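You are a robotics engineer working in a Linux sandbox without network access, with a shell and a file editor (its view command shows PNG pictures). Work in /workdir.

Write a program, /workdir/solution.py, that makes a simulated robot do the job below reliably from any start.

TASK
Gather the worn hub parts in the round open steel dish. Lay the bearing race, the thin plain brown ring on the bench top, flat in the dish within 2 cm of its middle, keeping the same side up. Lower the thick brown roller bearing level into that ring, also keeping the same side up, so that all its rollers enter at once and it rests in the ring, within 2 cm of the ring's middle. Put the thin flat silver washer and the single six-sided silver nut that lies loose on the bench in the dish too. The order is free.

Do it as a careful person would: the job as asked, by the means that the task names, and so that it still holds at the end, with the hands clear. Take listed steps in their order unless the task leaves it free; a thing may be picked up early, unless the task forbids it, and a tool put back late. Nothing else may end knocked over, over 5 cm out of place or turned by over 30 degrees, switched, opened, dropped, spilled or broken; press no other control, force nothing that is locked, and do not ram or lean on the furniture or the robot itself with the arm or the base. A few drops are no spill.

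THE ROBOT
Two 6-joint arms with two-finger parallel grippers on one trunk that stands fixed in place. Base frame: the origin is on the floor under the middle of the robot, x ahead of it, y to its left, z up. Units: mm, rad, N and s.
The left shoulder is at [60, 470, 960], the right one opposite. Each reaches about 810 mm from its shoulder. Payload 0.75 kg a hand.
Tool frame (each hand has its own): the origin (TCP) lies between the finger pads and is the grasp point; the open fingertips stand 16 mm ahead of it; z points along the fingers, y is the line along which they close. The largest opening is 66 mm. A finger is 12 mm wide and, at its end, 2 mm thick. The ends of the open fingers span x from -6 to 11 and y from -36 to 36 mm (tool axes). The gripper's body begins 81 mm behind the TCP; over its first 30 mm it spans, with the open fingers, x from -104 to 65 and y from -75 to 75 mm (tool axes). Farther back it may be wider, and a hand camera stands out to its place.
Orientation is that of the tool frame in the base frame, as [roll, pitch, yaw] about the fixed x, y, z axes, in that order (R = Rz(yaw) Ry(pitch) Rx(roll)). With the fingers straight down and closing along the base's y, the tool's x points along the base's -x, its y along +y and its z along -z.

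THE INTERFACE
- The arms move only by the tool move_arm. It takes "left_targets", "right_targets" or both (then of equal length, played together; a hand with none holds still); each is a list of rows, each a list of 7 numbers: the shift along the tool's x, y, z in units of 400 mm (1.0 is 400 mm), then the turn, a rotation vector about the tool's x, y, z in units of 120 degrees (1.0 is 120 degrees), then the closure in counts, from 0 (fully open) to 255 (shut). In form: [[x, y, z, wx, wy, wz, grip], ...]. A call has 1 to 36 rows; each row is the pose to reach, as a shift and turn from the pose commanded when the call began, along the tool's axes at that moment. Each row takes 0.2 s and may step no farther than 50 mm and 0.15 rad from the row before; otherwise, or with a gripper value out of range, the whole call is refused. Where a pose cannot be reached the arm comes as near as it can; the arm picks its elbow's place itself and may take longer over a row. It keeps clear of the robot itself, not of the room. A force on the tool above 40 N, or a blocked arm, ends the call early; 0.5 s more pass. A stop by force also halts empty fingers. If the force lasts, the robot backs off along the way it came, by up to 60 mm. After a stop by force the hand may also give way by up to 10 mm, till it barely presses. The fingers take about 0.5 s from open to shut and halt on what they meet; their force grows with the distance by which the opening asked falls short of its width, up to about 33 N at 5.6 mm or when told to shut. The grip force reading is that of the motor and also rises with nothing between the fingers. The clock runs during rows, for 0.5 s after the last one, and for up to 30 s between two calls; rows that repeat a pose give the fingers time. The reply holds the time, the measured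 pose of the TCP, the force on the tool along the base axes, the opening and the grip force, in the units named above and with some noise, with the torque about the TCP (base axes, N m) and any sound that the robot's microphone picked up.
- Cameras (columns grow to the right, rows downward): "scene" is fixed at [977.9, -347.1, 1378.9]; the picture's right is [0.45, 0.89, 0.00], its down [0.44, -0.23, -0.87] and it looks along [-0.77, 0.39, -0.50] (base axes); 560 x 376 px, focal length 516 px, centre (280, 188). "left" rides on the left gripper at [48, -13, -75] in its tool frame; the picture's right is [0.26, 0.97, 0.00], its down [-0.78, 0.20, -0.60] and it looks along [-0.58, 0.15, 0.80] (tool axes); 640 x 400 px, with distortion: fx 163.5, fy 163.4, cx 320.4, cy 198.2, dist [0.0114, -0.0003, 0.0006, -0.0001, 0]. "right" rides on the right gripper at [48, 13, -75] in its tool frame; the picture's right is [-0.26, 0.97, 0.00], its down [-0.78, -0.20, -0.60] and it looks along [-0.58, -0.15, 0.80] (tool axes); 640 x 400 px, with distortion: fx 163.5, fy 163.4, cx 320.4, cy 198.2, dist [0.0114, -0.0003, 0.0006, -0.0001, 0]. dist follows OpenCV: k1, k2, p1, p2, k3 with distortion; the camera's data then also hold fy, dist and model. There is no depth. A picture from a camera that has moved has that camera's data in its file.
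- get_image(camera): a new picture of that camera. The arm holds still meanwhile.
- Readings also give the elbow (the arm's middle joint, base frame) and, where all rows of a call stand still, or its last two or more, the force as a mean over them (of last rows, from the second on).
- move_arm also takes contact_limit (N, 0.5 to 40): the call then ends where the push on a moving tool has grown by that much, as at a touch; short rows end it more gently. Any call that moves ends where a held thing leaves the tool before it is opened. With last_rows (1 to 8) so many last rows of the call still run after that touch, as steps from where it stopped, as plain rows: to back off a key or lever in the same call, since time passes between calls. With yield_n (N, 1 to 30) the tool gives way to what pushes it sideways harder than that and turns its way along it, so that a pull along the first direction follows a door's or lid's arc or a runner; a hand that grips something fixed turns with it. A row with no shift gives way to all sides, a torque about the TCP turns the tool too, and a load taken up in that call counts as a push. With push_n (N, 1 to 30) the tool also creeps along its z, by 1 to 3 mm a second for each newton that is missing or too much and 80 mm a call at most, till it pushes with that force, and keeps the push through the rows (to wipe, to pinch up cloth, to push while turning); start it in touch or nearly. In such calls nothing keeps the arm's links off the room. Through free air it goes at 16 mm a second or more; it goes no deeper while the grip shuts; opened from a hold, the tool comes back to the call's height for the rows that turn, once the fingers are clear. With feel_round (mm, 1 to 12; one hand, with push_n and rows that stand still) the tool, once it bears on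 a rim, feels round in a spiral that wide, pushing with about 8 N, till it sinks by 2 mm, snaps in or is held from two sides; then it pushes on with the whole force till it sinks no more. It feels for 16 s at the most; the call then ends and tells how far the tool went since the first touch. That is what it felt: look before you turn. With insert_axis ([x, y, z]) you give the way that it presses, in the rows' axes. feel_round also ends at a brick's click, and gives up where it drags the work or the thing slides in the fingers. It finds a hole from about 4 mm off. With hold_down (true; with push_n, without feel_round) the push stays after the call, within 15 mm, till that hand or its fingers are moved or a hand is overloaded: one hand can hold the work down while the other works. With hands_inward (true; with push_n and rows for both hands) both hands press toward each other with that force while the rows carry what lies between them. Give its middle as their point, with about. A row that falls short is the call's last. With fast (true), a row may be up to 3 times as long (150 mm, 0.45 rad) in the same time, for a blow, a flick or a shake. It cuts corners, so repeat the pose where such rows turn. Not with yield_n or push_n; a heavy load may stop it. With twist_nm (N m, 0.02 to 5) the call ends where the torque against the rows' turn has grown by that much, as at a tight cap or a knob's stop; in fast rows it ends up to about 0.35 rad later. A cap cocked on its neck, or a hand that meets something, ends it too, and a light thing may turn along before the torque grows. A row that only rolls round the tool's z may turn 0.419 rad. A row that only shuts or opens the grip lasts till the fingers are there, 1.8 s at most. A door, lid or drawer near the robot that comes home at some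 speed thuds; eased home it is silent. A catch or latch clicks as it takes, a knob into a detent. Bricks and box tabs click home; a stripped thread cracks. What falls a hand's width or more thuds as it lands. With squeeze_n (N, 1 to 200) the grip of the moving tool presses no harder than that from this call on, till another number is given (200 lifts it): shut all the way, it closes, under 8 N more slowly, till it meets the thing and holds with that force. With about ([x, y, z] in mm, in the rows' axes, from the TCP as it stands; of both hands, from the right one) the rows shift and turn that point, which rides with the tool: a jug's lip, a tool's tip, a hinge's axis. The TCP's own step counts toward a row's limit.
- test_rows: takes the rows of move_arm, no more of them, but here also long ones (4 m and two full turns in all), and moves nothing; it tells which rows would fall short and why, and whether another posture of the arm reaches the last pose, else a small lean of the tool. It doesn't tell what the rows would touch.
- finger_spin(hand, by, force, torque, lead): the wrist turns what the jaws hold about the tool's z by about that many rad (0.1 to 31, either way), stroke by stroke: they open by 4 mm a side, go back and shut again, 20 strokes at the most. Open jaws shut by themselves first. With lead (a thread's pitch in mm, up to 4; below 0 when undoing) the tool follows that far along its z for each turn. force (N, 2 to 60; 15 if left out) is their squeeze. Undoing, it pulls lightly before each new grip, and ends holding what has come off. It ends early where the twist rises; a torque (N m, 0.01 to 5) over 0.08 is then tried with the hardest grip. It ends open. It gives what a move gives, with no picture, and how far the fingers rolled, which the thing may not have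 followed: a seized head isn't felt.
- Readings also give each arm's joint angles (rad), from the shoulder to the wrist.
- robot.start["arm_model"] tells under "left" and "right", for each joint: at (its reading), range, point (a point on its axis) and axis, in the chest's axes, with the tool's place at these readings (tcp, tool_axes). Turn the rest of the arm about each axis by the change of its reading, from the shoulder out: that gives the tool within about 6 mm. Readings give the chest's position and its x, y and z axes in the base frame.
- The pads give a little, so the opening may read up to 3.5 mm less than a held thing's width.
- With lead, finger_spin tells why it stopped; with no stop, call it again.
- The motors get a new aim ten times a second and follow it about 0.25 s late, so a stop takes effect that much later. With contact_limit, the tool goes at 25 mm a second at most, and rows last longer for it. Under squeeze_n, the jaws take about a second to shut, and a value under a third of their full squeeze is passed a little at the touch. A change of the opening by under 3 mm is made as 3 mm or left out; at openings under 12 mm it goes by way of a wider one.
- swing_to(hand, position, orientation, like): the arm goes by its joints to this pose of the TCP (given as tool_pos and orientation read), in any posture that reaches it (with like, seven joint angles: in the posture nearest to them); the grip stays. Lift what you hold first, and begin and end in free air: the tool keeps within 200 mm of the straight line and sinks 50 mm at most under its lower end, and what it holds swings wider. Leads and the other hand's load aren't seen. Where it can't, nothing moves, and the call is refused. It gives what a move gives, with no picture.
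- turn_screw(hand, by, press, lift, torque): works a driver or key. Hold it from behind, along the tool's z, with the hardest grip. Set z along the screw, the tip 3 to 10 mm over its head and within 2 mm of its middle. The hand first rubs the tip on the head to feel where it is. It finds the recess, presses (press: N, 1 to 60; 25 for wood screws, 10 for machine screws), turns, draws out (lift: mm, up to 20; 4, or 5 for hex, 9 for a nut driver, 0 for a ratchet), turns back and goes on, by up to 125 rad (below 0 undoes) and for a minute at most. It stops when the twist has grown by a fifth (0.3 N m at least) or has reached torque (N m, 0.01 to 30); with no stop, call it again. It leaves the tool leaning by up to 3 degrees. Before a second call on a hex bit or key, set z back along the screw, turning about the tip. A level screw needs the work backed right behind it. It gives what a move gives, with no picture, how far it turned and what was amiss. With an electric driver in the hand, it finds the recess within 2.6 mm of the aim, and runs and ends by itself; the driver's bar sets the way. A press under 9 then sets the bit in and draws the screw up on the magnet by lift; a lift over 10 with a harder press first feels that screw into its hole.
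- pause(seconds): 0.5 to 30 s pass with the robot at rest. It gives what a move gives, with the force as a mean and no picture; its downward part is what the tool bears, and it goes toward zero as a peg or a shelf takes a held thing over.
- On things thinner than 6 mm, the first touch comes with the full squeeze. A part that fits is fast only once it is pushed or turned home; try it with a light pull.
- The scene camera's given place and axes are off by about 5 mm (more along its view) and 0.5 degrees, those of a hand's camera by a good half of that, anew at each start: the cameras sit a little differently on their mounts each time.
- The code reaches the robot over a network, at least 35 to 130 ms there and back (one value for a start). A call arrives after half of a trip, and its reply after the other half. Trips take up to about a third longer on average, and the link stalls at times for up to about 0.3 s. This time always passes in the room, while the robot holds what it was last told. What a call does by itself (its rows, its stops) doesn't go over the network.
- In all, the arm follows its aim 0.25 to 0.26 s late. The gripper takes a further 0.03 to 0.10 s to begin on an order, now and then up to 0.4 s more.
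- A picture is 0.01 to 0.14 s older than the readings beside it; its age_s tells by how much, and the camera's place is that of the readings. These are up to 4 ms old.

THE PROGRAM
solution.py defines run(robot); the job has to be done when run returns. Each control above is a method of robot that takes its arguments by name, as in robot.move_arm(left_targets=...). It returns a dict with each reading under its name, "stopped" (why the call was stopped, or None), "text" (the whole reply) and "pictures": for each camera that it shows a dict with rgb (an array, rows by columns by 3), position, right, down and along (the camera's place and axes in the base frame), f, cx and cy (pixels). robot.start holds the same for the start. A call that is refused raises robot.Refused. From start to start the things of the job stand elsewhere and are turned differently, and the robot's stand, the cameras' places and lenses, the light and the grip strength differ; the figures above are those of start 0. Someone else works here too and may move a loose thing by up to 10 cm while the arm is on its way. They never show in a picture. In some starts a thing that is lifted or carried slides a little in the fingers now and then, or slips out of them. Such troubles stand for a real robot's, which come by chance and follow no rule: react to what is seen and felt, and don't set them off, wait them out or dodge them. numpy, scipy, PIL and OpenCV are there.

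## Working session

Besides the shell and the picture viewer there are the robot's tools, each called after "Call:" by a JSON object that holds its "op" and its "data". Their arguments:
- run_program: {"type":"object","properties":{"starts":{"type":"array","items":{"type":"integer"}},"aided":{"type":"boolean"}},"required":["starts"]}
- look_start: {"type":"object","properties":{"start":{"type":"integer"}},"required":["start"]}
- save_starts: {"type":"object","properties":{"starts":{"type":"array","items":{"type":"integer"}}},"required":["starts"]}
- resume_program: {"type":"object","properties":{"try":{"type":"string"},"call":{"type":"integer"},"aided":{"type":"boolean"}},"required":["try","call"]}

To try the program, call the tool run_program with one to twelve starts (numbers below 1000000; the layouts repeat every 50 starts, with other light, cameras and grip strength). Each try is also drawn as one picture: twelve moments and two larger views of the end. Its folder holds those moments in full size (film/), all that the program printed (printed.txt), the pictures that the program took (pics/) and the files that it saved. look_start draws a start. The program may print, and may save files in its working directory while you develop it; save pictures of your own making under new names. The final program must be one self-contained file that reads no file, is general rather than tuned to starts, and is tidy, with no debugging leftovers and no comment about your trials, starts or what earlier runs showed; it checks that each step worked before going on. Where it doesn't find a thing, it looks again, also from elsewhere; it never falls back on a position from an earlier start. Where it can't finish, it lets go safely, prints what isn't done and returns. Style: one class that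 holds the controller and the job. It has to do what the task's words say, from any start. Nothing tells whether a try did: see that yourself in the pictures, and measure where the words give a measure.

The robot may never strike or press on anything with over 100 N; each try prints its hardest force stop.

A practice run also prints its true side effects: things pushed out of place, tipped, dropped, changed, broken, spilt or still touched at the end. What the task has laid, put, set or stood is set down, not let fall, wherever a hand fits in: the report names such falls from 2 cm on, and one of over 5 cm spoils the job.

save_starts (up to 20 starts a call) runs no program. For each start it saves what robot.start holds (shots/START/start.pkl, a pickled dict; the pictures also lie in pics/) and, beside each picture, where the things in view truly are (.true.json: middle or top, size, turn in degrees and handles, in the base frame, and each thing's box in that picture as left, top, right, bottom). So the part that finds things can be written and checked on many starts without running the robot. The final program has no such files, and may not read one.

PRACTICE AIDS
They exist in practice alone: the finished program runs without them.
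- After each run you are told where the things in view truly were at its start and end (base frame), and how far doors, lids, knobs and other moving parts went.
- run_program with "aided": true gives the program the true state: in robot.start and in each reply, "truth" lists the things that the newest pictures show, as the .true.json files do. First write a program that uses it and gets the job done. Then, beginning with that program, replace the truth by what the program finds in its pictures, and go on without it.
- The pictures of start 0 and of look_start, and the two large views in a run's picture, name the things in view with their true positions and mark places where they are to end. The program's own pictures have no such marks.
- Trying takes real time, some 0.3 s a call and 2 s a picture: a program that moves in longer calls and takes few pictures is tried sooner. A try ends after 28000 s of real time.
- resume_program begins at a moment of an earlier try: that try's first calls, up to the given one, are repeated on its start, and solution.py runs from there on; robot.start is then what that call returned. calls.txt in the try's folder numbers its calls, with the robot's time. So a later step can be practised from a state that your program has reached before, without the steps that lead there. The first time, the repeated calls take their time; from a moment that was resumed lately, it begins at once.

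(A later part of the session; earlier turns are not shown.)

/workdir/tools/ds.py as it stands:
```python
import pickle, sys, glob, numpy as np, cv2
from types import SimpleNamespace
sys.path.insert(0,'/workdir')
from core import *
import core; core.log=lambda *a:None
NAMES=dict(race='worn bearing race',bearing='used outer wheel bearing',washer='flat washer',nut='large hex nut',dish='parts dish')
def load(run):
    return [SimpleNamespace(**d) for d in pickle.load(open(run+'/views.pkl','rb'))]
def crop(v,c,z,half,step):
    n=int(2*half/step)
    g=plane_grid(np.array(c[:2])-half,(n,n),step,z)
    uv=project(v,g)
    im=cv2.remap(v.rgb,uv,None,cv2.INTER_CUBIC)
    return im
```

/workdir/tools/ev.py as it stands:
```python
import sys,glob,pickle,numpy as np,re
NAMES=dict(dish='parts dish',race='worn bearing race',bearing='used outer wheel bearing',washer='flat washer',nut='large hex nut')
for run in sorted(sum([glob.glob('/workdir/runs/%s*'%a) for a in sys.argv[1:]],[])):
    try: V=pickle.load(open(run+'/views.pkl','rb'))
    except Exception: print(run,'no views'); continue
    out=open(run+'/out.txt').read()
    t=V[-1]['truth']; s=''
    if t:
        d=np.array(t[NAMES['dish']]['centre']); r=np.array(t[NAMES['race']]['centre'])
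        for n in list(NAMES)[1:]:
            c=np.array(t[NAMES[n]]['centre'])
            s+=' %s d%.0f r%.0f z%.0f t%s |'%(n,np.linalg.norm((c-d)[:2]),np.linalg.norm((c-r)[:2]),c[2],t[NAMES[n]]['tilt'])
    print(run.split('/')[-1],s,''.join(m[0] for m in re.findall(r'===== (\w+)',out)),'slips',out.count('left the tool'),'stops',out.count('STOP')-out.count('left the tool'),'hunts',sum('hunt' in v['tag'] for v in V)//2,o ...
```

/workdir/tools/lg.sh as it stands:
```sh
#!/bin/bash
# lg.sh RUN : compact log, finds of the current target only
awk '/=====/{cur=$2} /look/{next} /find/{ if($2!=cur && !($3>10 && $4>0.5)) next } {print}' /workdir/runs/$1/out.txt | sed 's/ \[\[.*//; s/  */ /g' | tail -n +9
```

```bash
cd /workdir && python3 tools/ev.py 025; for s in 151 152 153 156 157 158; do echo == $s; grep -E "INJECT|HUNT|=====|plan|closed" runs/025_start$s/out.txt | cut -c1-170 | head -50; done
```

```text
025_start151  race d91 r0 z930 t52 | bearing d138 r225 z908 t0 | washer d44 r108 z915 t0 | nut d44 r133 z919 t0 | wwwwwnnrrrrrrrrrrrr slips 0 stops 0 hunts 35 Not in place: race, bearing
025_start152  race d88 r0 z931 t54 | bearing d322 r341 z908 t0 | washer d45 r81 z915 t0 | nut d47 r132 z919 t0 | wwnnrrrrrrrrrrrr slips 0 stops 0 hunts 42 Not in place: race, bearing
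025_start153  race d87 r0 z931 t55 | bearing d182 r239 z908 t0 | washer d44 r118 z915 t0 | nut d44 r79 z919 t0 | wwnnrrr slips 0 stops 0 hunts 24 Not in place: race, bearing
025_start156  race d11 r0 z921 t0 | bearing d28 r38 z933 t29 | washer d46 r57 z915 t180 | nut d50 r49 z919 t0 | wwwnnrrbbbbbbbbbbbb slips 1 stops 0 hunts 4 Not in place: bearing
025_start157  race d8 r0 z921 t0 | bearing d7 r3 z930 t19 | washer d47 r50 z915 t0 | nut d45 r48 z919 t0 | wwnnrrrbbbbbbbbbbbb slips 0 stops 0 hunts 12 Not in place: bearing
025_start158  race d14 r0 z921 t0 | bearing d14 r0 z927 t3 | washer d43 r56 z915 t0 | nut d46 r58 z919 t0 | wwnnrrrbb slips 1 stops 0 hunts 5 All parts are in the dish.
== 151
       ===== washer 1 False
       plan washer 5.14 ('right', array([6., 6.]), '0.2 4.9')
       ===== washer 2 False
       plan washer 7.95 ('right', array([20.,  6.]), '1.1 4.9')
       ===== washer 3 False
       plan washer 9.24 ('right', array([27., 39.]), '1.3 5.4')
       closed 24.00 33.30 [-0.1  0.5  0.3]
   INJECT washer [-20.5  33.7   0. ] from dish 51.446187885110376
   HUNT washer [ 541.5 -116.5  914. ] 0 TRUE [542.0, -115.0, 915.0] 0 [914.0, 916.0]
       ===== washer 4 False
       plan washer 7.52 ('right', array([20.,  6.]), '0.7 4.9')
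       closed 0.00 25.30 [ 0.7  2.6 -0.1]
   HUNT washer [ 496.8 -160.5  914. ] 0 TRUE [497.0, -159.0, 915.0] 0 [914.0, 916.0]
       ===== washer 5 False
       plan washer 5.13 ('right', array([6., 6.]), '0.2 4.9')
       closed 24.00 33.40 [-0.3  0.6 -0.1]
       ===== nut 1 False
       plan nut 8.03 ('right', array([6., 6.]), '0.2 7.9')
       closed 17.90 32.80 [-0.3 -0.1 -1. ]
   INJECT nut [-54.6   0.3   0. ] from dish 77.80374384759457
   HUNT nut [ 431.6 -213.4  900. ] 0 TRUE [431.0, -212.0, 905.0] 0 [900.0, 911.0]
       ===== nut 2 False
       plan nut 8.18 ('right', array([6., 6.]), '0.2 8.0')
       closed 18.00 32.90 [0.4 0.  0.2]
       ===== race 1 False
       plan race 3.97 ('right', array([33., 33.]), '0.9 3.1')
       closed 5.60 32.90 [ 0.3 -0.3  0.3]
   INJECT race [-14.8  58.9   0. ] from dish 61.06651571064558
   HUNT race [ 470.4 -280.6  908.4] 14 TRUE [518.0, -53.0, 930.0] 52 [891.0, 970.0]
       ===== race 2 False
       plan race 83.97 ('right', array([13., 13.]), '80.6 3.4')
       plan race 82.88 ('right', array([33., 33.]), '82.0 0.9')
       ===== race 3 False
       plan race 85.50 ('right', array([13., 13.]), '82.1 3.4')
       plan race 83.95 ('right', array([39., 39.]), '82.6 1.4')
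   HUNT race [ 467.2 -276.8  911.9] 20 TRUE [518.0, -53.0, 930.0] 52 [891.0, 970.0]
       ===== race 4 False
       plan race 11.60 ('right', array([13., 13.]), '8.5 3.1')
       ===== race 5 False
       plan race 83.55 ('right', array([13., 13.]), '80.6 3.0')
       plan race 82.74 ('right', array([27., 27.]), '81.3 1.5')
       ===== race 6 False
       plan race 83.85 ('right', array([13., 13.]), '80.5 3.4')
       plan race 82.31 ('right', array([33., 33.]), '81.4 0.9')
       ===== race 7 False
       plan race 83.42 ('right', array([13., 13.]), '80.6 2.8')
       plan race 82.46 ('right', array([33., 33.]), '81.6 0.9')
       ===== race 8 False
       plan race 84.48 ('right', array([13., 13.]), '81.3 3.2')
       plan race 83.29 ('right', array([33., 33.]), '82.4 0.9')
== 152
       ===== washer 1 False
       plan washer 4.45 ('right', array([6., 6.]), '0.2 4.2')
       closed 24.00 32.60 [ 3.9 -1.   1.2]
   INJECT washer [-73.2 -22.7   0. ] from dish 119.12447958703594
   HUNT washer [ 366.9 -123.7  900. ] 0 TRUE [366.0, -122.0, 901.0] 0 [900.0, 902.0]
       ===== washer 2 False
       plan washer 4.43 ('right', array([6., 6.]), '0.2 4.2')
       closed 24.20 32.60 [2.4 0.2 1.3]
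       ===== nut 1 False
       plan nut 10.54 ('right', array([27., 27.]), '1.5 9.1')
       closed 20.40 32.90 [-0.   0.2 -0.4]
   INJECT nut [-24.9 -21.9   0. ] from dish 31.84419915361948
   HUNT nut [492.9 -88.9 914. ] 0 TRUE [491.0, -87.0, 919.0] 0 [914.0, 925.0]
       ===== nut 2 False
       plan nut 10.33 ('right', array([27., 27.]), '1.3 9.0')
       closed 20.20 32.60 [ 0.4  0.2 -0.4]
       ===== race 1 False
       plan race 4.03 ('right', array([13., 13.]), '0.3 3.7')
       closed 6.70 32.80 [-0.4 -0.5 -0.4]
   INJECT race [-74.3  13.5   0. ] from dish 77.2361850499852
   HUNT race [ 371.5 -380.9  909.6] 12 TRUE [389.0, -33.0, 931.0] 54 [889.0, 972.0]
       ===== race 2 False
       plan race 85.08 ('right', array([13., 13.]), '80.9 4.1')
       plan race 83.01 ('right', array([6., 6.]), '80.4 2.6')
   HUNT race [ 372.1 -381.2  908.6] 12 TRUE [389.0, -33.0, 931.0] 54 [889.0, 972.0]
       ===== race 3 False
       plan race 85.19 ('right', array([13., 13.]), '81.0 4.2')
       plan race 83.01 ('right', array([6., 6.]), '80.4 2.6')
       ===== race 4 False
       plan race 84.78 ('right', array([13., 13.]), '80.6 4.2')
       plan race 83.01 ('right', array([6., 6.]), '80.4 2.6')
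       ===== race 5 False
       plan race 84.80 ('right', array([13., 13.]), '80.6 4.2')
       plan race 83.01 ('right', array([6., 6.]), '80.4 2.6')
       ===== race 6 False
       plan race 10.78 ('right', array([13., 13.]), '6.6 4.2')
       closed 0.00 25.80 [0.6 0.1 0.4]
   HUNT race [ 372.1 -380.9  908.6] 13 TRUE [389.0, -33.0, 931.0] 54 [889.0, 972.0]
       ===== race 7 False
       plan race 85.09 ('right', array([13., 13.]), '81.1 4.0')
       plan race 83.01 ('right', array([6., 6.]), '80.4 2.6')
   HUNT race [ 372.2 -381.4  908.3] 13 TRUE [389.0, -33.0, 931.0] 54 [889.0, 972.0]
       ===== race 8 False
       plan race 85.06 ('right', array([13., 13.]), '81.1 4.0')
       plan race 83.01 ('right', array([6., 6.]), '80.4 2.6')
       ===== race 9 False
       plan race 84.63 ('right', array([13., 13.]), '80.6 4.0')
       plan race 83.01 ('right', array([6., 6.]), '80.4 2.6')
       ===== race 10 False
       plan race 84.92 ('right', array([13., 13.]), '80.9 4.0')
== 153
       ===== washer 1 False
       plan washer 4.74 ('right', array([6., 6.]), '0.3 4.3')
       closed 24.80 33.10 [-0.2  0.6 -0.3]
   INJECT washer [-19.3   2.6   0. ] from dish 56.31004935239483
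   HUNT washer [ 448.7 -129.1  914. ] 0 TRUE [449.0, -126.0, 915.0] 0 [914.0, 916.0]
       ===== washer 2 False
       plan washer 4.64 ('right', array([6., 6.]), '0.2 4.3')
       closed 24.00 33.10 [ 0.9  0.3 -0.3]
       ===== nut 1 False
       plan nut 8.12 ('right', array([6., 6.]), '0.2 8.0')
       closed 20.20 32.90 [ 0.4 -0.1 -0.6]
   INJECT nut [-78.8 -22.6   0. ] from dish 124.80517219470366
   HUNT nut [ 354.2 -122.6  900. ] 0 TRUE [354.0, -120.0, 905.0] 0 [900.0, 911.0]
       ===== nut 2 False
       plan nut 8.38 ('right', array([6., 6.]), '0.2 8.2')
       closed 17.90 32.90 [-0.5 -1.3 -1.1]
       ===== race 1 False
       plan race 3.28 ('right', array([27., 27.]), '0.7 2.6')
       closed 5.80 33.00 [-0.5 -0.3 -1. ]
   INJECT race [-31.5  52.1   0. ] from dish 64.89682516087846
   HUNT race None  TRUE [441.0, -19.0, 931.0] 55 [890.0, 972.0]
       ===== race 2 False
   HUNT race None  TRUE [441.0, -19.0, 931.0] 55 [890.0, 972.0]
       ===== race 8 False
   HUNT race None  TRUE [441.0, -19.0, 931.0] 55 [890.0, 972.0]
== 156
       ===== washer 1 False
       plan washer 5.51 ('right', array([6., 6.]), '0.2 5.3')
       ===== washer 2 False
       plan washer 5.82 ('right', array([6., 6.]), '0.5 5.3')
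       closed 24.80 31.00 [ 1.3 -0.8  0.9]
   INJECT washer [-57.6  18.4   0. ] from dish 73.73416619770686
   HUNT washer [ 379.6 -181.7  900. ] 0 TRUE [381.0, -180.0, 901.0] 180 [900.0, 902.0]
       ===== washer 3 False
       plan washer 7.03 ('right', array([13.,  6.]), '0.9 5.3')
       closed 24.00 31.10 [1.6 1.1 1.2]
       ===== nut 1 False
       plan nut 5.86 ('right', array([20., 20.]), '0.5 5.3')
       closed 18.00 31.40 [ 0.4 -0.1 -1.1]
   INJECT nut [-33.6 -15.8   0. ] from dish 13.169420166075207
   HUNT nut [ 502.2 -139.1  914. ] 0 TRUE [503.0, -138.0, 919.0] 0 [914.0, 925.0]
       ===== nut 2 False
       plan nut 5.68 ('right', array([20., 20.]), '0.5 5.2')
       closed 20.20 30.90 [-0.6 -0.4 -0.9]
       ===== race 1 False
       plan race 3.17 ('right', array([20., 20.]), '0.5 2.6')
       closed 5.80 30.40 [ 0.5 -0.1 -0.7]
   INJECT race [-4.6 14.7  0. ] from dish 22.740966005944312
   HUNT race [435.    3.7 900. ] 0 TRUE [436.0, 4.0, 907.0] 0 [900.0, 914.0]
       ===== race 2 False
       plan race 2.97 ('right', array([20., 20.]), '0.5 2.4')
       closed 6.80 31.30 [ 1.   0.4 -2. ]
       ===== bearing 1 False
       plan bearing 0.48 ('right', array([6., 6.]), '0.2 0.3')
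       closed 55.50 31.30 [-0.4  0.9 -0.8]
   INJECT bearing [ -0.2 -38.1   0. ] from dish 28.860684641586385
   HUNT bearing [ 502.3 -157.5  925.6] 28 TRUE [504.0, -159.0, 933.0] 29 [907.0, 959.0]
       ===== bearing 2 False
       plan bearing 7.60 ('right', array([6., 6.]), '7.2 0.4')
       ===== bearing 3 False
       plan bearing 13.23 ('right', array([33., 33.]), '12.1 1.1')
       ===== bearing 4 False
       plan bearing 7.39 ('right', array([6., 6.]), '6.9 0.5')
       ===== bearing 5 False
       plan bearing 14.06 ('right', array([33., 33.]), '12.9 1.2')
       ===== bearing 6 False
       plan bearing 7.36 ('right', array([13., 13.]), '7.0 0.3')
       ===== bearing 7 False
       plan bearing 14.21 ('right', array([27., 27.]), '13.5 0.7')
       ===== bearing 8 False
       plan bearing 7.18 ('right', array([6., 6.]), '6.8 0.4')
       ===== bearing 9 False
       plan bearing 7.14 ('right', array([6., 6.]), '6.7 0.4')
       ===== bearing 10 False
       plan bearing 7.47 ('right', array([20., 20.]), '6.9 0.5')
       ===== bearing 11 False
== 157
       ===== washer 1 False
       plan washer 4.51 ('right', array([6., 6.]), '0.2 4.3')
       closed 24.80 33.00 [ 2.8 -0.2 -0.3]
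   INJECT washer [-52.7  -1.    0. ] from dish 91.55069544910408
   HUNT washer [ 374.3 -118.6  900. ] 0 TRUE [375.0, -114.0, 901.0] 0 [900.0, 902.0]
       ===== washer 2 False
       plan washer 13.51 ('right', array([20.,  6.]), '7.3 4.2')
       closed 24.10 32.70 [ 2.8 -1.5  0.2]
       ===== nut 1 False
       plan nut 7.17 ('right', array([20., 20.]), '0.5 6.6')
       closed 20.40 33.00 [-0.6 -0.6  0.2]
   INJECT nut [-63.2 -20.5   0. ] from dish 25.499405364819946
   HUNT nut [ 443.6 -102.7  914. ] 0 TRUE [445.0, -99.0, 919.0] 0 [914.0, 925.0]
       ===== nut 2 False
       plan nut 7.30 ('right', array([27., 27.]), '1.2 6.1')
       closed 18.10 33.10 [ 0.7  0.4 -2.1]
       ===== race 1 False
       plan race 3.67 ('right', array([20., 20.]), '0.5 3.1')
   HUNT race [400.6  82.2 900. ] 0 TRUE [402.0, 88.0, 907.0] 0 [900.0, 914.0]
       ===== race 2 False
       plan race 4.98 ('right', array([33., 33.]), '0.9 4.1')
       closed 5.90 32.50 [-0.3  0.3 -0.2]
   INJECT race [-18.   42.9   0. ] from dish 56.524686661542546
   HUNT race [445.9 -59.7 914. ] 0 TRUE [448.0, -55.0, 921.0] 0 [914.0, 928.0]
       ===== race 3 False
       plan race 5.09 ('right', array([13., 13.]), '0.6 4.4')
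       closed 6.30 32.60 [-0.9 -0.8 -0.5]
       ===== bearing 1 False
       plan bearing 0.68 ('right', array([13., 13.]), '0.3 0.3')
       closed 55.50 32.70 [-0.5 -0.7 -0.1]
   INJECT bearing [-2.2 -7.9  0. ] from dish 6.206010530492275
   HUNT bearing [454.7 -79.6 921.6] 11 TRUE [455.0, -75.0, 930.0] 19 [909.0, 950.0]
       ===== bearing 2 False
       plan bearing 1.31 ('right', array([20., 20.]), '0.8 0.5')
       ===== bearing 3 False
       plan bearing 0.68 ('right', array([13., 13.]), '0.3 0.3')
       ===== bearing 4 False
       plan bearing 0.68 ('right', array([13., 13.]), '0.3 0.3')
       ===== bearing 5 False
       plan bearing 0.68 ('right', array([13., 13.]), '0.3 0.3')
       ===== bearing 6 False
       plan bearing 1.79 ('right', array([33., 33.]), '0.9 0.9')
       ===== bearing 7 False
       plan bearing 0.68 ('right', array([13., 13.]), '0.3 0.3')
       ===== bearing 8 False
       plan bearing 1.99 ('right', array([33., 33.]), '1.1 0.9')
       ===== bearing 9 False
       plan bearing 0.68 ('right', array([13., 13.]), '0.3 0.3')
       ===== bearing 10 False
       plan bearing 1.92 ('right', array([33., 33.]), '1.0 0.9')
== 158
       ===== washer 1 False
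       plan washer 4.63 ('left', array([6., 6.]), '0.2 4.4')
       closed 24.10 32.60 [ 3.3 -1.   1.4]
   INJECT washer [-5.2 -2.2  0. ] from dish 46.91796805045952
   HUNT washer [429.9 154.9 914. ] 0 TRUE [433.0, 155.0, 915.0] 0 [914.0, 916.0]
       ===== washer 2 False
       plan washer 12.90 ('left', array([6., 6.]), '8.4 4.4')
       closed 24.10 33.10 [-0.3 -0.6  1.1]
       ===== nut 1 False
       plan nut 8.90 ('left', array([6., 6.]), '0.2 8.7')
       closed 20.50 33.20 [-1.1 -0.9  1. ]
   INJECT nut [-6.3 -3.2  0. ] from dish 47.928582552278804
   HUNT nut [411.2 116.9 914. ] 0 TRUE [414.0, 117.0, 919.0] 0 [914.0, 925.0]
       ===== nut 2 False
       plan nut 84.52 ('left', array([6., 6.]), '75.5 9.0')
       ===== race 1 False
       plan race 2.75 ('left', array([6., 6.]), '0.2 2.6')
       closed 6.60 32.70 [-0.5  1.2  0.5]
   INJECT race [-41.2  31.3   0. ] from dish 42.83270674290184
   HUNT race [435.9 120.2 914. ] 0 TRUE [437.0, 124.0, 927.0] 11 [911.0, 943.0]
       ===== race 2 False
       plan race 3.00 ('left', array([6., 6.]), '0.2 2.8')
       ===== race 3 False
       plan race 3.27 ('left', array([6., 6.]), '0.5 2.8')
       closed 6.60 33.00 [ 0.8 -0.   1.5]
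       ===== bearing 1 False
       plan bearing 1.41 ('left', array([27., 27.]), '0.7 0.7')
       closed 55.10 32.50 [0.5 0.  0.1]
   INJECT bearing [-12.8 -76.8   0. ] from dish 84.43140356743184
   HUNT bearing [433.5 -29.8 900. ] 0 TRUE [436.0, -29.0, 908.0] 0 [900.0, 917.0]
       ===== bearing 2 False
       plan bearing 1.41 ('left', array([27., 27.]), '0.7 0.7')
       closed 55.10 32.70 [ 0.1  0.6 -0.1]
```

View /workdir/runs/025_start151/film.png

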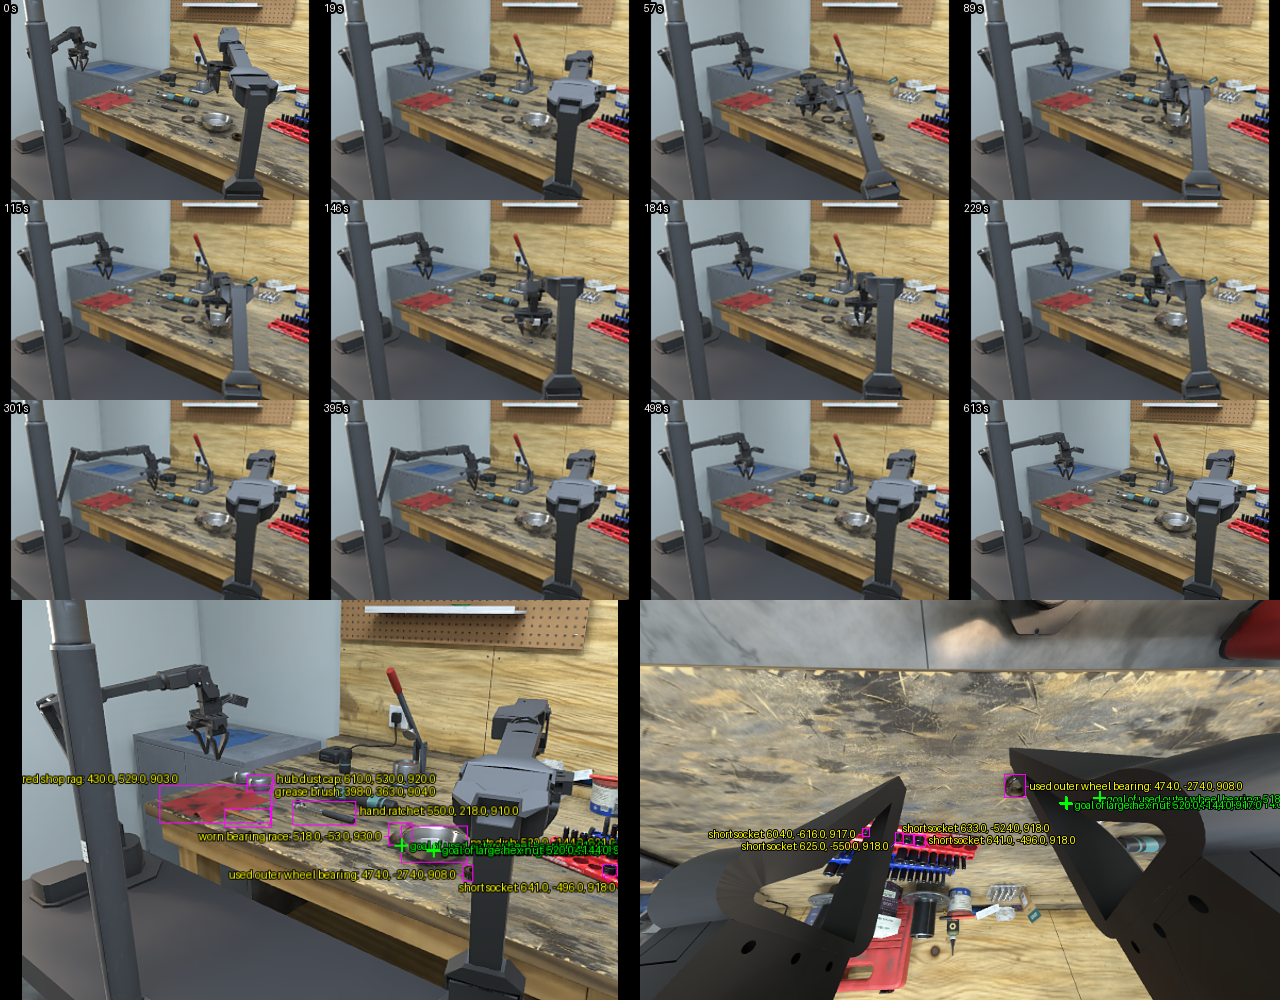

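```bash
cd /workdir && tools/lg.sh 025_start157 | awk '/===== bearing 1/{f=1} f' | cut -c1-150 | head -90
```

```text
 ===== bearing 1 False
 plan bearing 0.68 ('right', array([13., 13.]), '0.3 0.3')
 143 t246 r to [ 319. -329. 1019.5] err [-1.2 0.2 1.6] [-0.1 0.1 0.1] el 2.06 F [12 8 3] w 65.5 0.0
 find bearing 7 0.87 [ 330.5 -322.5 900. ] 0.00
 145 t249 r to [ 330.8 -322.4 956.4] err [-1. -0.7 1.5] [-0. -0. 0.] el 2.20 F [0 1 8] w 65.5 0.0
 find bearing 7 0.97 [ 330.5 -322.6 900. ] 0.00
 148 t252 r to [ 330.8 -322.5 928.4] err [-1. -1. 0.2] [-0.1 -0. -0. ] el 2.27 F [1 1 8] w 65.5 0.1
 closed 55.50 32.70 [-0.5 -0.7 -0.1]
 150 t257 r to [ 376.3 -233.9 989.4] err [-0.7 1.7 -0.2] [ 0. -0. -0.3] el 1.82 F [-10 -9 -4] w 55.5 32.8
 151 t260 r to [453. -85.2 989.4] err [-0. 0.4 0.6] [ 0.2 -0.1 -0.1] el 1.04 F [-18 -18 -8] w 55.1 32.0
 INJECT bearing [-2.2 -7.9 0. ] from dish 6.206010530492275
 155 t268 r to [ 443.4 -94.7 1062.2] err [-0.3 1.1 -0.9] [ 0.2 -0.1 0.3] el 0.85 F [ 0 -2 -10] w 65.9 0.1
 157 t271 r to [ 425.4 -125.9 1040. ] err [ 1.1 -0. -0.6] [-0.2 0.3 -0.1] el 1.15 F [20 18 6] w 65.9 0.1
 159 t275 r to [ 411.5 -111.8 1040. ] err [ 0.8 -0.5 2.4] [-0. -0.1 0.1] el 1.14 F [-5 -8 -2] w 65.9 0.1
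 find bearing 140 0.17 [ 354.6 -158.5 900. ] 0.00
 find bearing 140 0.58 [455.2 -77.2 917.5] 0.00
 find bearing 140 0.12 [434.4 -25.6 918.3] 39.69
 find bearing 140 0.58 [455.2 -77.2 917.5] 0.00
 161 t282 r to [ 430.6 -126.1 1040. ] err [-0.2 -0.3 1.4] [ 0.2 -0.3 -0.3] el 1.14 F [-17 -13 -8] w 65.9 0.1
 163 t286 r to [ 416.3 -111.3 1040. ] err [-0.3 -1.4 1.1] [-0. -0. 0.5] el 1.14 F [-15 -16 -9] w 65.9 0.1
 find bearing 140 0.17 [ 341.2 -149.1 900. ] 0.00
 find bearing 140 0.55 [455.3 -77. 917.5] 0.00
 find bearing 140 0.17 [ 341.2 -149.1 900. ] 0.00
 find bearing 140 0.55 [455.3 -77. 917.5] 0.00
 165 t294 r to [ 313.8 -94.4 1040. ] err [-0.3 0. -1.3] [-0.2 0. -0. ] el 1.30 F [13 18 4] w 65.9 0.0
 167 t298 r to [ 304.9 -88.5 1040. ] err [-0.6 -0. 1.6] [-0. 0.1 -0. ] el 1.30 F [-4 -9 -3] w 65.9 0.0
 find bearing 140 0.19 [435.6 61.4 900. ] 0.00
 find bearing 140 0.37 [467.5 -72. 914. ] 0.00
 find bearing 140 0.19 [435.6 61.4 900. ] 0.00
 find bearing 140 0.53 [449.9 -80.3 924.4] 15.66
 169 t304 r to [ 502.7 -112.9 1040. ] err [-0.9 -3.3 1.1] [-0.2 0.1 -0.1] el 0.90 F [-16 -12 -6] w 65.9 0.0
 171 t308 r to [ 481.9 -88.6 1040. ] err [-1. -0.1 1.3] [ 0.1 -0.2 0.1] el 0.89 F [-19 -21 -10] w 65.9 0.1
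 find bearing 140 0.23 [547.3 74.2 900. ] 0.00
 find bearing 140 0.54 [455.4 -77. 917.5] 0.00
 find bearing 140 0.23 [547.3 74.2 900. ] 0.00
 find bearing 140 0.59 [454.7 -79.6 921.6] 10.77
 173 t316 r to [ 304.8 -336.5 1040. ] err [-0.8 -0.9 -1.7] [0.1 0.1 0.1] el 1.94 F [11 8 4] w 65.9 0.1
 175 t320 r to [ 302.7 -332.7 1040. ] err [-0.6 0.3 0.5] [-0.2 -0.1 0.1] el 1.94 F [-9 -7 -8] w 65.9 0.0
 find bearing 140 0.16 [ 434. -376.7 900. ] 0.00
 find bearing 140 0.16 [ 434. -376.7 900. ] 0.00
 177 t324 r to [ 503.9 -337.9 1040. ] err [-0.7 -0.7 1.3] [-0. -0.2 -0. ] el 1.29 F [-18 -5 -8] w 65.9 0.1
 179 t327 r to [ 500.1 -325.9 1040. ] err [0.5 0.4 0. ] [-0.3 -0.1 0.1] el 1.28 F [-18 -8 -9] w 65.9 0.0
 find bearing 140 0.14 [ 408.7 -413.2 900. ] 0.00
 find bearing 140 0.14 [ 408.7 -413.2 900. ] 0.00
 181 t331 r to [ 330. -400. 1100.] err [ 1.2 0.3 -0.4] [-0. 0.2 -0. ] el 1.76 F [13 5 7] w 65.9 0.1
 182 t334 l to [ 308. 200.5 1040. ] err [ 1.1 0.4 -1.2] [-0.2 0.3 -0. ] el 1.66 F [-10 12 -7] w 65.9 0.0
 184 t338 l to [ 311.1 203.5 1040. ] err [-0.3 0.1 0.2] [-0.1 0.2 0. ] el 1.66 F [ -1 1 -10] w 65.9 0.0
 find bearing 140 0.17 [422.8 223. 900. ] 0.00
 find bearing 140 0.17 [422.8 223. 900. ] 0.00
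 186 t342 l to [ 491.4 196.9 1040. ] err [0.3 0. 1.2] [-0.3 0. -0.1] el 1.15 F [-20 13 -10] w 65.9 0.0
 188 t346 l to [ 502.5 215.2 1040. ] err [-0.3 -0.8 1.4] [0.2 0. 0.1] el 1.14 F [-17 9 -7] w 65.9 0.0
 find dish 125 0.52 [458.1 -83.6 900. ] 0.00
 find bearing 140 0.31 [642.4 163.1 900. ] 0.00
 find bearing 140 0.31 [642.4 163.1 900. ] 0.00
 HUNT bearing [454.7 -79.6 921.6] 11 TRUE [455.0, -75.0, 930.0] 19 [909.0, 950.0]
 ===== bearing 2 False
 plan bearing 1.31 ('right', array([20., 20.]), '0.8 0.5')
 190 t350 l to [ 330. 400. 1100.] err [ 0.4 -0.5 -3.8] [ 0.2 0.1 -0.1] el 1.79 F [13 -5 7] w 65.9 0.0
 191 t354 r to [ 443.1 -78.9 1038.7] err [1.2 1.4 0.9] [ 0.4 0.1 -0. ] el 0.74 F [-19 -21 -12] w 65.9 0.0
 find bearing 7 0.55 [456.3 -76.5 917.5] 0.00
 ===== bearing 3 False
 plan bearing 0.68 ('right', array([13., 13.]), '0.3 0.3')
 193 t356 r to [ 446.9 -85.8 1034.4] err [-0.9 0.1 -2.9] [-0.3 0.3 0. ] el 0.88 F [22 23 10] w 65.9 0.0
 find bearing 7 0.58 [451.3 -80. 925.8] 8.29
 ===== bearing 4 False
 plan bearing 0.68 ('right', array([13., 13.]), '0.3 0.3')
 195 t359 r to [ 433.2 -98. 1039.9] err [ 0.4 -0.7 1.4] [ 0.1 -0. -0.2] el 1.21 F [17 18 7] w 65.9 0.2
 find bearing 7 0.55 [455.1 -77.1 917.5] 0.00
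 ===== bearing 5 False
 plan bearing 0.68 ('right', array([13., 13.]), '0.3 0.3')
 197 t361 r to [ 445.8 -86.4 1034.4] err [-0.2 -0.1 1.6] [ 0.2 0.2 -0.1] el 0.88 F [-19 -18 -11] w 65.9 0.1
 find bearing 7 0.51 [456.2 -76.5 917.5] 0.00
 find bearing 125 0.52 [456.1 -76.6 917.5] 0.00
 find bearing 125 0.19 [341.3 -6.9 900. ] 0.00
 199 t365 r to [456.4 -76.3 973.9] err [-0.8 -1.4 1.7] [ 0.2 0.2 -0. ] el 1.01 F [3 3 6] w 65.9 0.1
 find bearing 7 0.68 [452.1 -80.8 921.1] 18.31
 201 t368 r to [ 445.7 -88. 1049.5] err [ 0.5 0. -1.6] [-0.3 -0.1 -0.1] el 0.82 F [ 0 -1 -10] w 65.9 0.0
 ===== bearing 6 False
 plan bearing 1.79 ('right', array([33., 33.]), '0.9 0.9')
 203 t370 r to [ 444.2 -85.1 1037.3] err [-0.2 0.7 -1.1] [ 0.1 0.5 -0.1] el 0.92 F [21 21 9] w 65.9 0.1
 find bearing 7 0.54 [456.2 -76.6 917.5] 0.00
 ===== bearing 7 False
 plan bearing 0.68 ('right', array([13., 13.]), '0.3 0.3')
 205 t373 r to [ 446.9 -85.9 1034.4] err [-0.2 -0.6 2. ] [ 0.2 -0.2 -0. ] el 0.88 F [-20 -19 -11] w 65.9 0.0
 find bearing 7 0.54 [448.8 -83.7 928.2] 22.09
 ===== bearing 8 False
 plan bearing 1.99 ('right', array([33., 33.]), '1.1 0.9')
 207 t375 r to [ 441.1 -81.2 1044.5] err [ 0.4 -0.2 0.1] [ 0.2 0.1 -0.2] el 0.78 F [-19 -22 -12] w 65.9 0.1
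 find bearing 7 0.56 [456. -76.5 917.5] 0.00
 ===== bearing 9 False
```

```bash
cd /workdir && for f in runs/01[5-9]*/out.txt runs/02*/out.txt; do awk -v f=$(basename $(dirname $f)) '/=====/{cur=$2} /closed/{n=0} / to | nu /{n++} /left the tool/{getline nx; print f, cur, "move#" n, substr(nx,1,110)}' $f; done | sed 's/  */ /g' | head -50; ls runs | wc -l; ls runs | grep -c -E "^01[5-9]|^02"
```

```text
015_start20 bearing move#0 82 t131 r to [ 478.5 -174.3 981.8] err [-131.9 -155.3 -1.5] [ -0.1 -0.3 -10.5] el 2.01 F [4 3 3] w 0.0 
016_start0 washer move#0 27 t51 r to [569.8 8.2 972.6] err [-1.3 -3.6 -3.3] [-0.6 0.6 -0.1] el 0.72 F [-10 -12 -4] w 0.0 26.0 [[
016_start0 washer move#0 74 t141 r to [569.6 7.6 972.6] err [ -3.3 4.7 -20. ] [-2.7 4.2 20.7] el 0.67 F [14 13 6] w 0.0 25.5 [
016_start0 washer move#0 92 t170 r to [569.5 8. 972.6] err [-0.9 -0.4 -7.4] [-0.2 0.2 -0.2] el 0.71 F [15 17 6] w 0.0 25.7 [[15
016_start0 washer move#0 162 t293 r to [569.9 7.9 972.6] err [ -1.3 -1.5 -11.6] [-1.3 2.8 8.9] el 0.73 F [14 15 5] w 0.0 26.1 [
016_start24 race move#0 57 t97 l to [476. 35.9 977.3] err [-148.1 55.6 0.7] [-0.5 -0.1 -8. ] el 1.73 F [ 10 -12 3] w 0.0 2
016_start26 bearing move#0 81 t138 r to [ 446.4 -121.3 981.8] err [ -17. -127.9 8.9] [ 0.5 -0.6 -11.3] el 1.58 F [3 2 3] w 0.0 
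018_start50 race move#0 67 t113 r to [532.2 -30.5 977.4] err [-148.3 105.1 -4.5] [-0.4 0.2 33.9] el 1.01 F [-2 -4 0] w 0.0 17.
018_start59 bearing move#0 79 t126 r to [ 428. -166.1 981.8] err [ 12.7 -94.7 -2.7] [-0.3 -0. 1.8] el 1.59 F [-1 0 -1] w 0.0 20.
018_start70 washer move#0 24 t46 r to [ 429.1 -162.8 972.3] err [-48.1 -8.4 -2.5] [-0.1 0.4 16.1] el 1.56 F [-4 -6 -3] w 0.0 24.8
018_start74 race move#0 71 t114 l to [508.8 74. 977.3] err [-96.8 36.7 3.3] [-0.2 -0.5 -5.2] el 1.55 F [ 7 -6 4] w 0.0 25.3 [
018_start74 bearing move#0 111 t175 r to [485.1 47.6 982.6] err [ -12.2 -202.1 -6.1] [ -0.2 -0.1 -50. ] el 1.60 F [-3 -3 -2] w 0.0 
018_start74 bearing move#0 126 t200 r to [485.1 47.6 982.6] err [ -13.3 -202. -6.3] [ 0.1 0.1 -50.3] el 1.60 F [-3 -2 -2] w 0.0 
018_start74 bearing move#0 141 t227 r to [485.1 47.6 982.6] err [ -13.8 -196.7 -5.2] [ -0.3 0.4 -47.7] el 1.59 F [-3 -3 -2] w 0.0 
020_start50 bearing move#0 87 t141 l to [409.8 -92.2 987.6] err [-34. -30.7 -17. ] [-0.2 0.2 -3.8] el 0.88 F [ 9 -17 5] w 0.0 17.
021_start61 bearing move#0 91 t152 r to [441.3 -82.5 987.6] err [-13.1 -46.4 -8. ] [-0.1 0.1 -8.8] el 1.77 F [2 4 3] w 0.0 12.9 [[11
021_start66 washer move#1 26 t54 l to [556.4 17. 978.1] err [-1.6 -0.5 -3.6] [0.3 0.3 0.1] el 0.85 F [-6 5 -3] w 0.0 25.7 [[1, 23]
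024_start105 bearing move#0 87 t141 r to [ 377.1 -198.1 989.8] err [ -8.9 -15.9 -10.6] [-0. 0.4 -0.8] el 1.95 F [-3 -4 -2] w 0.0 23.
024_start105 bearing move#0 104 t166 r to [ 377.1 -197.1 989.8] err [ -7.5 -15.7 -11.5] [-0.4 -0.1 -0.9] el 1.95 F [3 2 1] w 0.0 24.3
024_start109 washer move#1 25 t50 r to [ 416.9 -222.3 977.3] err [-23.7 21.4 -0.8] [-0.2 -0.3 -2.5] el 1.60 F [-6 -4 -4] w 0.0 26.4
025_start156 race move#0 104 t185 r to [459.3 -12.3 982.3] err [ 0.5 0.1 -5.7] [-0.1 -0.2 0.2] el 0.84 F [-5 -8 -4] w 0.0 23.6
025_start158 bearing move#0 126 t210 l to [431. -29.2 989.9] err [ 0.4 -1.2 -9.3] [ 0. -0. -0.1] el 0.92 F [0 0 0] w 0.0 21.6
96
57
```

```bash
cd /workdir && cat tools/tr.py | head -50; cat tools/v.py; python3 - <<'E'
import pickle,numpy as np
for r in ('025_start157','025_start156','025_start151','025_start153'):
    V=pickle.load(open(f'runs/{r}/views.pkl','rb'))
    print(r,[(v['call'],v['tag']) for v in V if 'bearing' in v['tag'] or ('race' in v['tag'] and r[-1] in '13')][:30])
E
```

```text
import sys
from ds import *
np.set_printoptions(precision=0,suppress=True)
V=load('/workdir/runs/'+sys.argv[1]); a,b=int(sys.argv[2]),int(sys.argv[3]); names=sys.argv[4:] or ['dish','race','bearing']
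for v in V:
    if a<=v.call<=b:
        s='%3d %-14s'%(v.call,v.tag)
        for n in names:
            t=v.truth.get(NAMES[n],{}); p=v.poses.get(n)
            s+=' | %s T%s t%s B%s'%(n[0],np.array(t.get('centre')),t.get('tilt'),None if p is None else p[0])
        print(s)
import sys; sys.path.insert(0,'/workdir/tools')
from ds import *
ims=[]
for a in sys.argv[1:]:
    run,c=a.split(':'); V=load('/workdir/runs/'+run)
    v=[v for v in V if v.call==int(c)][0]
    im=v.rgb.copy(); im[v.mask==0]=im[v.mask==0]//2+np.array([0,0,60],np.uint8); ims.append(np.pad(im,((0,400-im.shape[0]),(0,640-im.shape[1]),(0,0))))
cv2.imwrite('/tmp/o.png',np.concatenate([np.concatenate(ims[k:k+2],1) for k in range(0,len(ims),2)],0)[...,::-1])
025_start157 [(144, 'pick bearing'), (146, 'pick bearing'), (158, 'hunt bearing'), (160, 'hunt bearing'), (162, 'hunt bearing'), (164, 'hunt bearing'), (166, 'hunt bearing'), (168, 'hunt bearing'), (170, 'hunt bearing'), (172, 'hunt bearing'), (174, 'hunt bearing'), (176, 'hunt bearing'), (178, 'hunt bearing'), (180, 'hunt bearing'), (183, 'hunt bearing'), (185, 'hunt bearing'), (187, 'hunt bearing'), (189, 'hunt bearing'), (192, 'pick bearing'), (194, 'pick bearing'), (196, 'pick bearing'), (198, 'pick bearing'), (200, 'pick bearing'), (204, 'pick bearing'), (206, 'pick bearing'), (208, 'pick bearing'), (210, 'pick bearing'), (212, 'pick bearing'), (214, 'pick bearing'), (216, 'pick bearing')]
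025_start156 [(134, 'pick bearing'), (136, 'pick bearing'), (148, 'hunt bearing'), (150, 'hunt bearing'), (152, 'pick bearing'), (154, 'pick bearing'), (156, 'pick bearing'), (158, 'pick bearing'), (160, 'pick bearing'), (162, 'pick bearing'), (164, 'pick bearing'), (166, 'pick bearing'), (168, 'pick bearing'), (170, 'pick bearing'), (172, 'pick bearing')]
025_start151 [(114, 'pick race'), (116, 'pick race'), (128, 'hunt race'), (130, 'hunt race'), (132, 'hunt race'), (134, 'hunt race'), (136, 'hunt race'), (138, 'hunt race'), (140, 'hunt race'), (142, 'hunt race'), (144, 'hunt race'), (146, 'hunt race'), (148, 'hunt race'), (150, 'hunt race'), (153, 'hunt race'), (155, 'hunt race'), (157, 'hunt race'), (159, 'hunt race'), (162, 'pick race'), (164, 'pick race'), (166, 'pick race'), (170, 'hunt race'), (172, 'hunt race'), (174, 'hunt race'), (176, 'hunt race'), (178, 'hunt race'), (180, 'hunt race'), (182, 'hunt race'), (184, 'hunt race'), (186, 'hunt race')]
025_start153 [(91, 'pick race'), (93, 'pick race'), (105, 'hunt race'), (107, 'hunt race'), (109, 'hunt race'), (111, 'hunt race'), (113, 'hunt race'), (115, 'hunt race'), (117, 'hunt race'), (119, 'hunt race'), (121, 'hunt race'), (123, 'hunt race'), (125, 'hunt race'), (127, 'hunt race'), (130, 'hunt race'), (132, 'hunt race'), (134, 'hunt race'), (136, 'hunt race'), (139, 'hunt race'), (141, 'hunt race'), (143, 'hunt race'), (145, 'hunt race'), (147, 'hunt race'), (149, 'hunt race'), (151, 'hunt race'), (153, 'hunt race'), (155, 'hunt race'), (157, 'hunt race'), (160, 'hunt race'), (162, 'hunt race')]
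```

```bash
cd /workdir && cat tools/ds.py; python3 tools/v.py 025_start157:160 025_start157:200 025_start156:150 025_start156:154 025_start151:130 025_start153:107
```

```text
import pickle, sys, glob, numpy as np, cv2
from types import SimpleNamespace
sys.path.insert(0,'/workdir')
from core import *
import core; core.log=lambda *a:None
NAMES=dict(race='worn bearing race',bearing='used outer wheel bearing',washer='flat washer',nut='large hex nut',dish='parts dish')
def load(run):
    return [SimpleNamespace(**d) for d in pickle.load(open(run+'/views.pkl','rb'))]
def crop(v,c,z,half,step):
    n=int(2*half/step)
    g=plane_grid(np.array(c[:2])-half,(n,n),step,z)
    uv=project(v,g)
    im=cv2.remap(v.rgb,uv,None,cv2.INTER_CUBIC)
    return im
```

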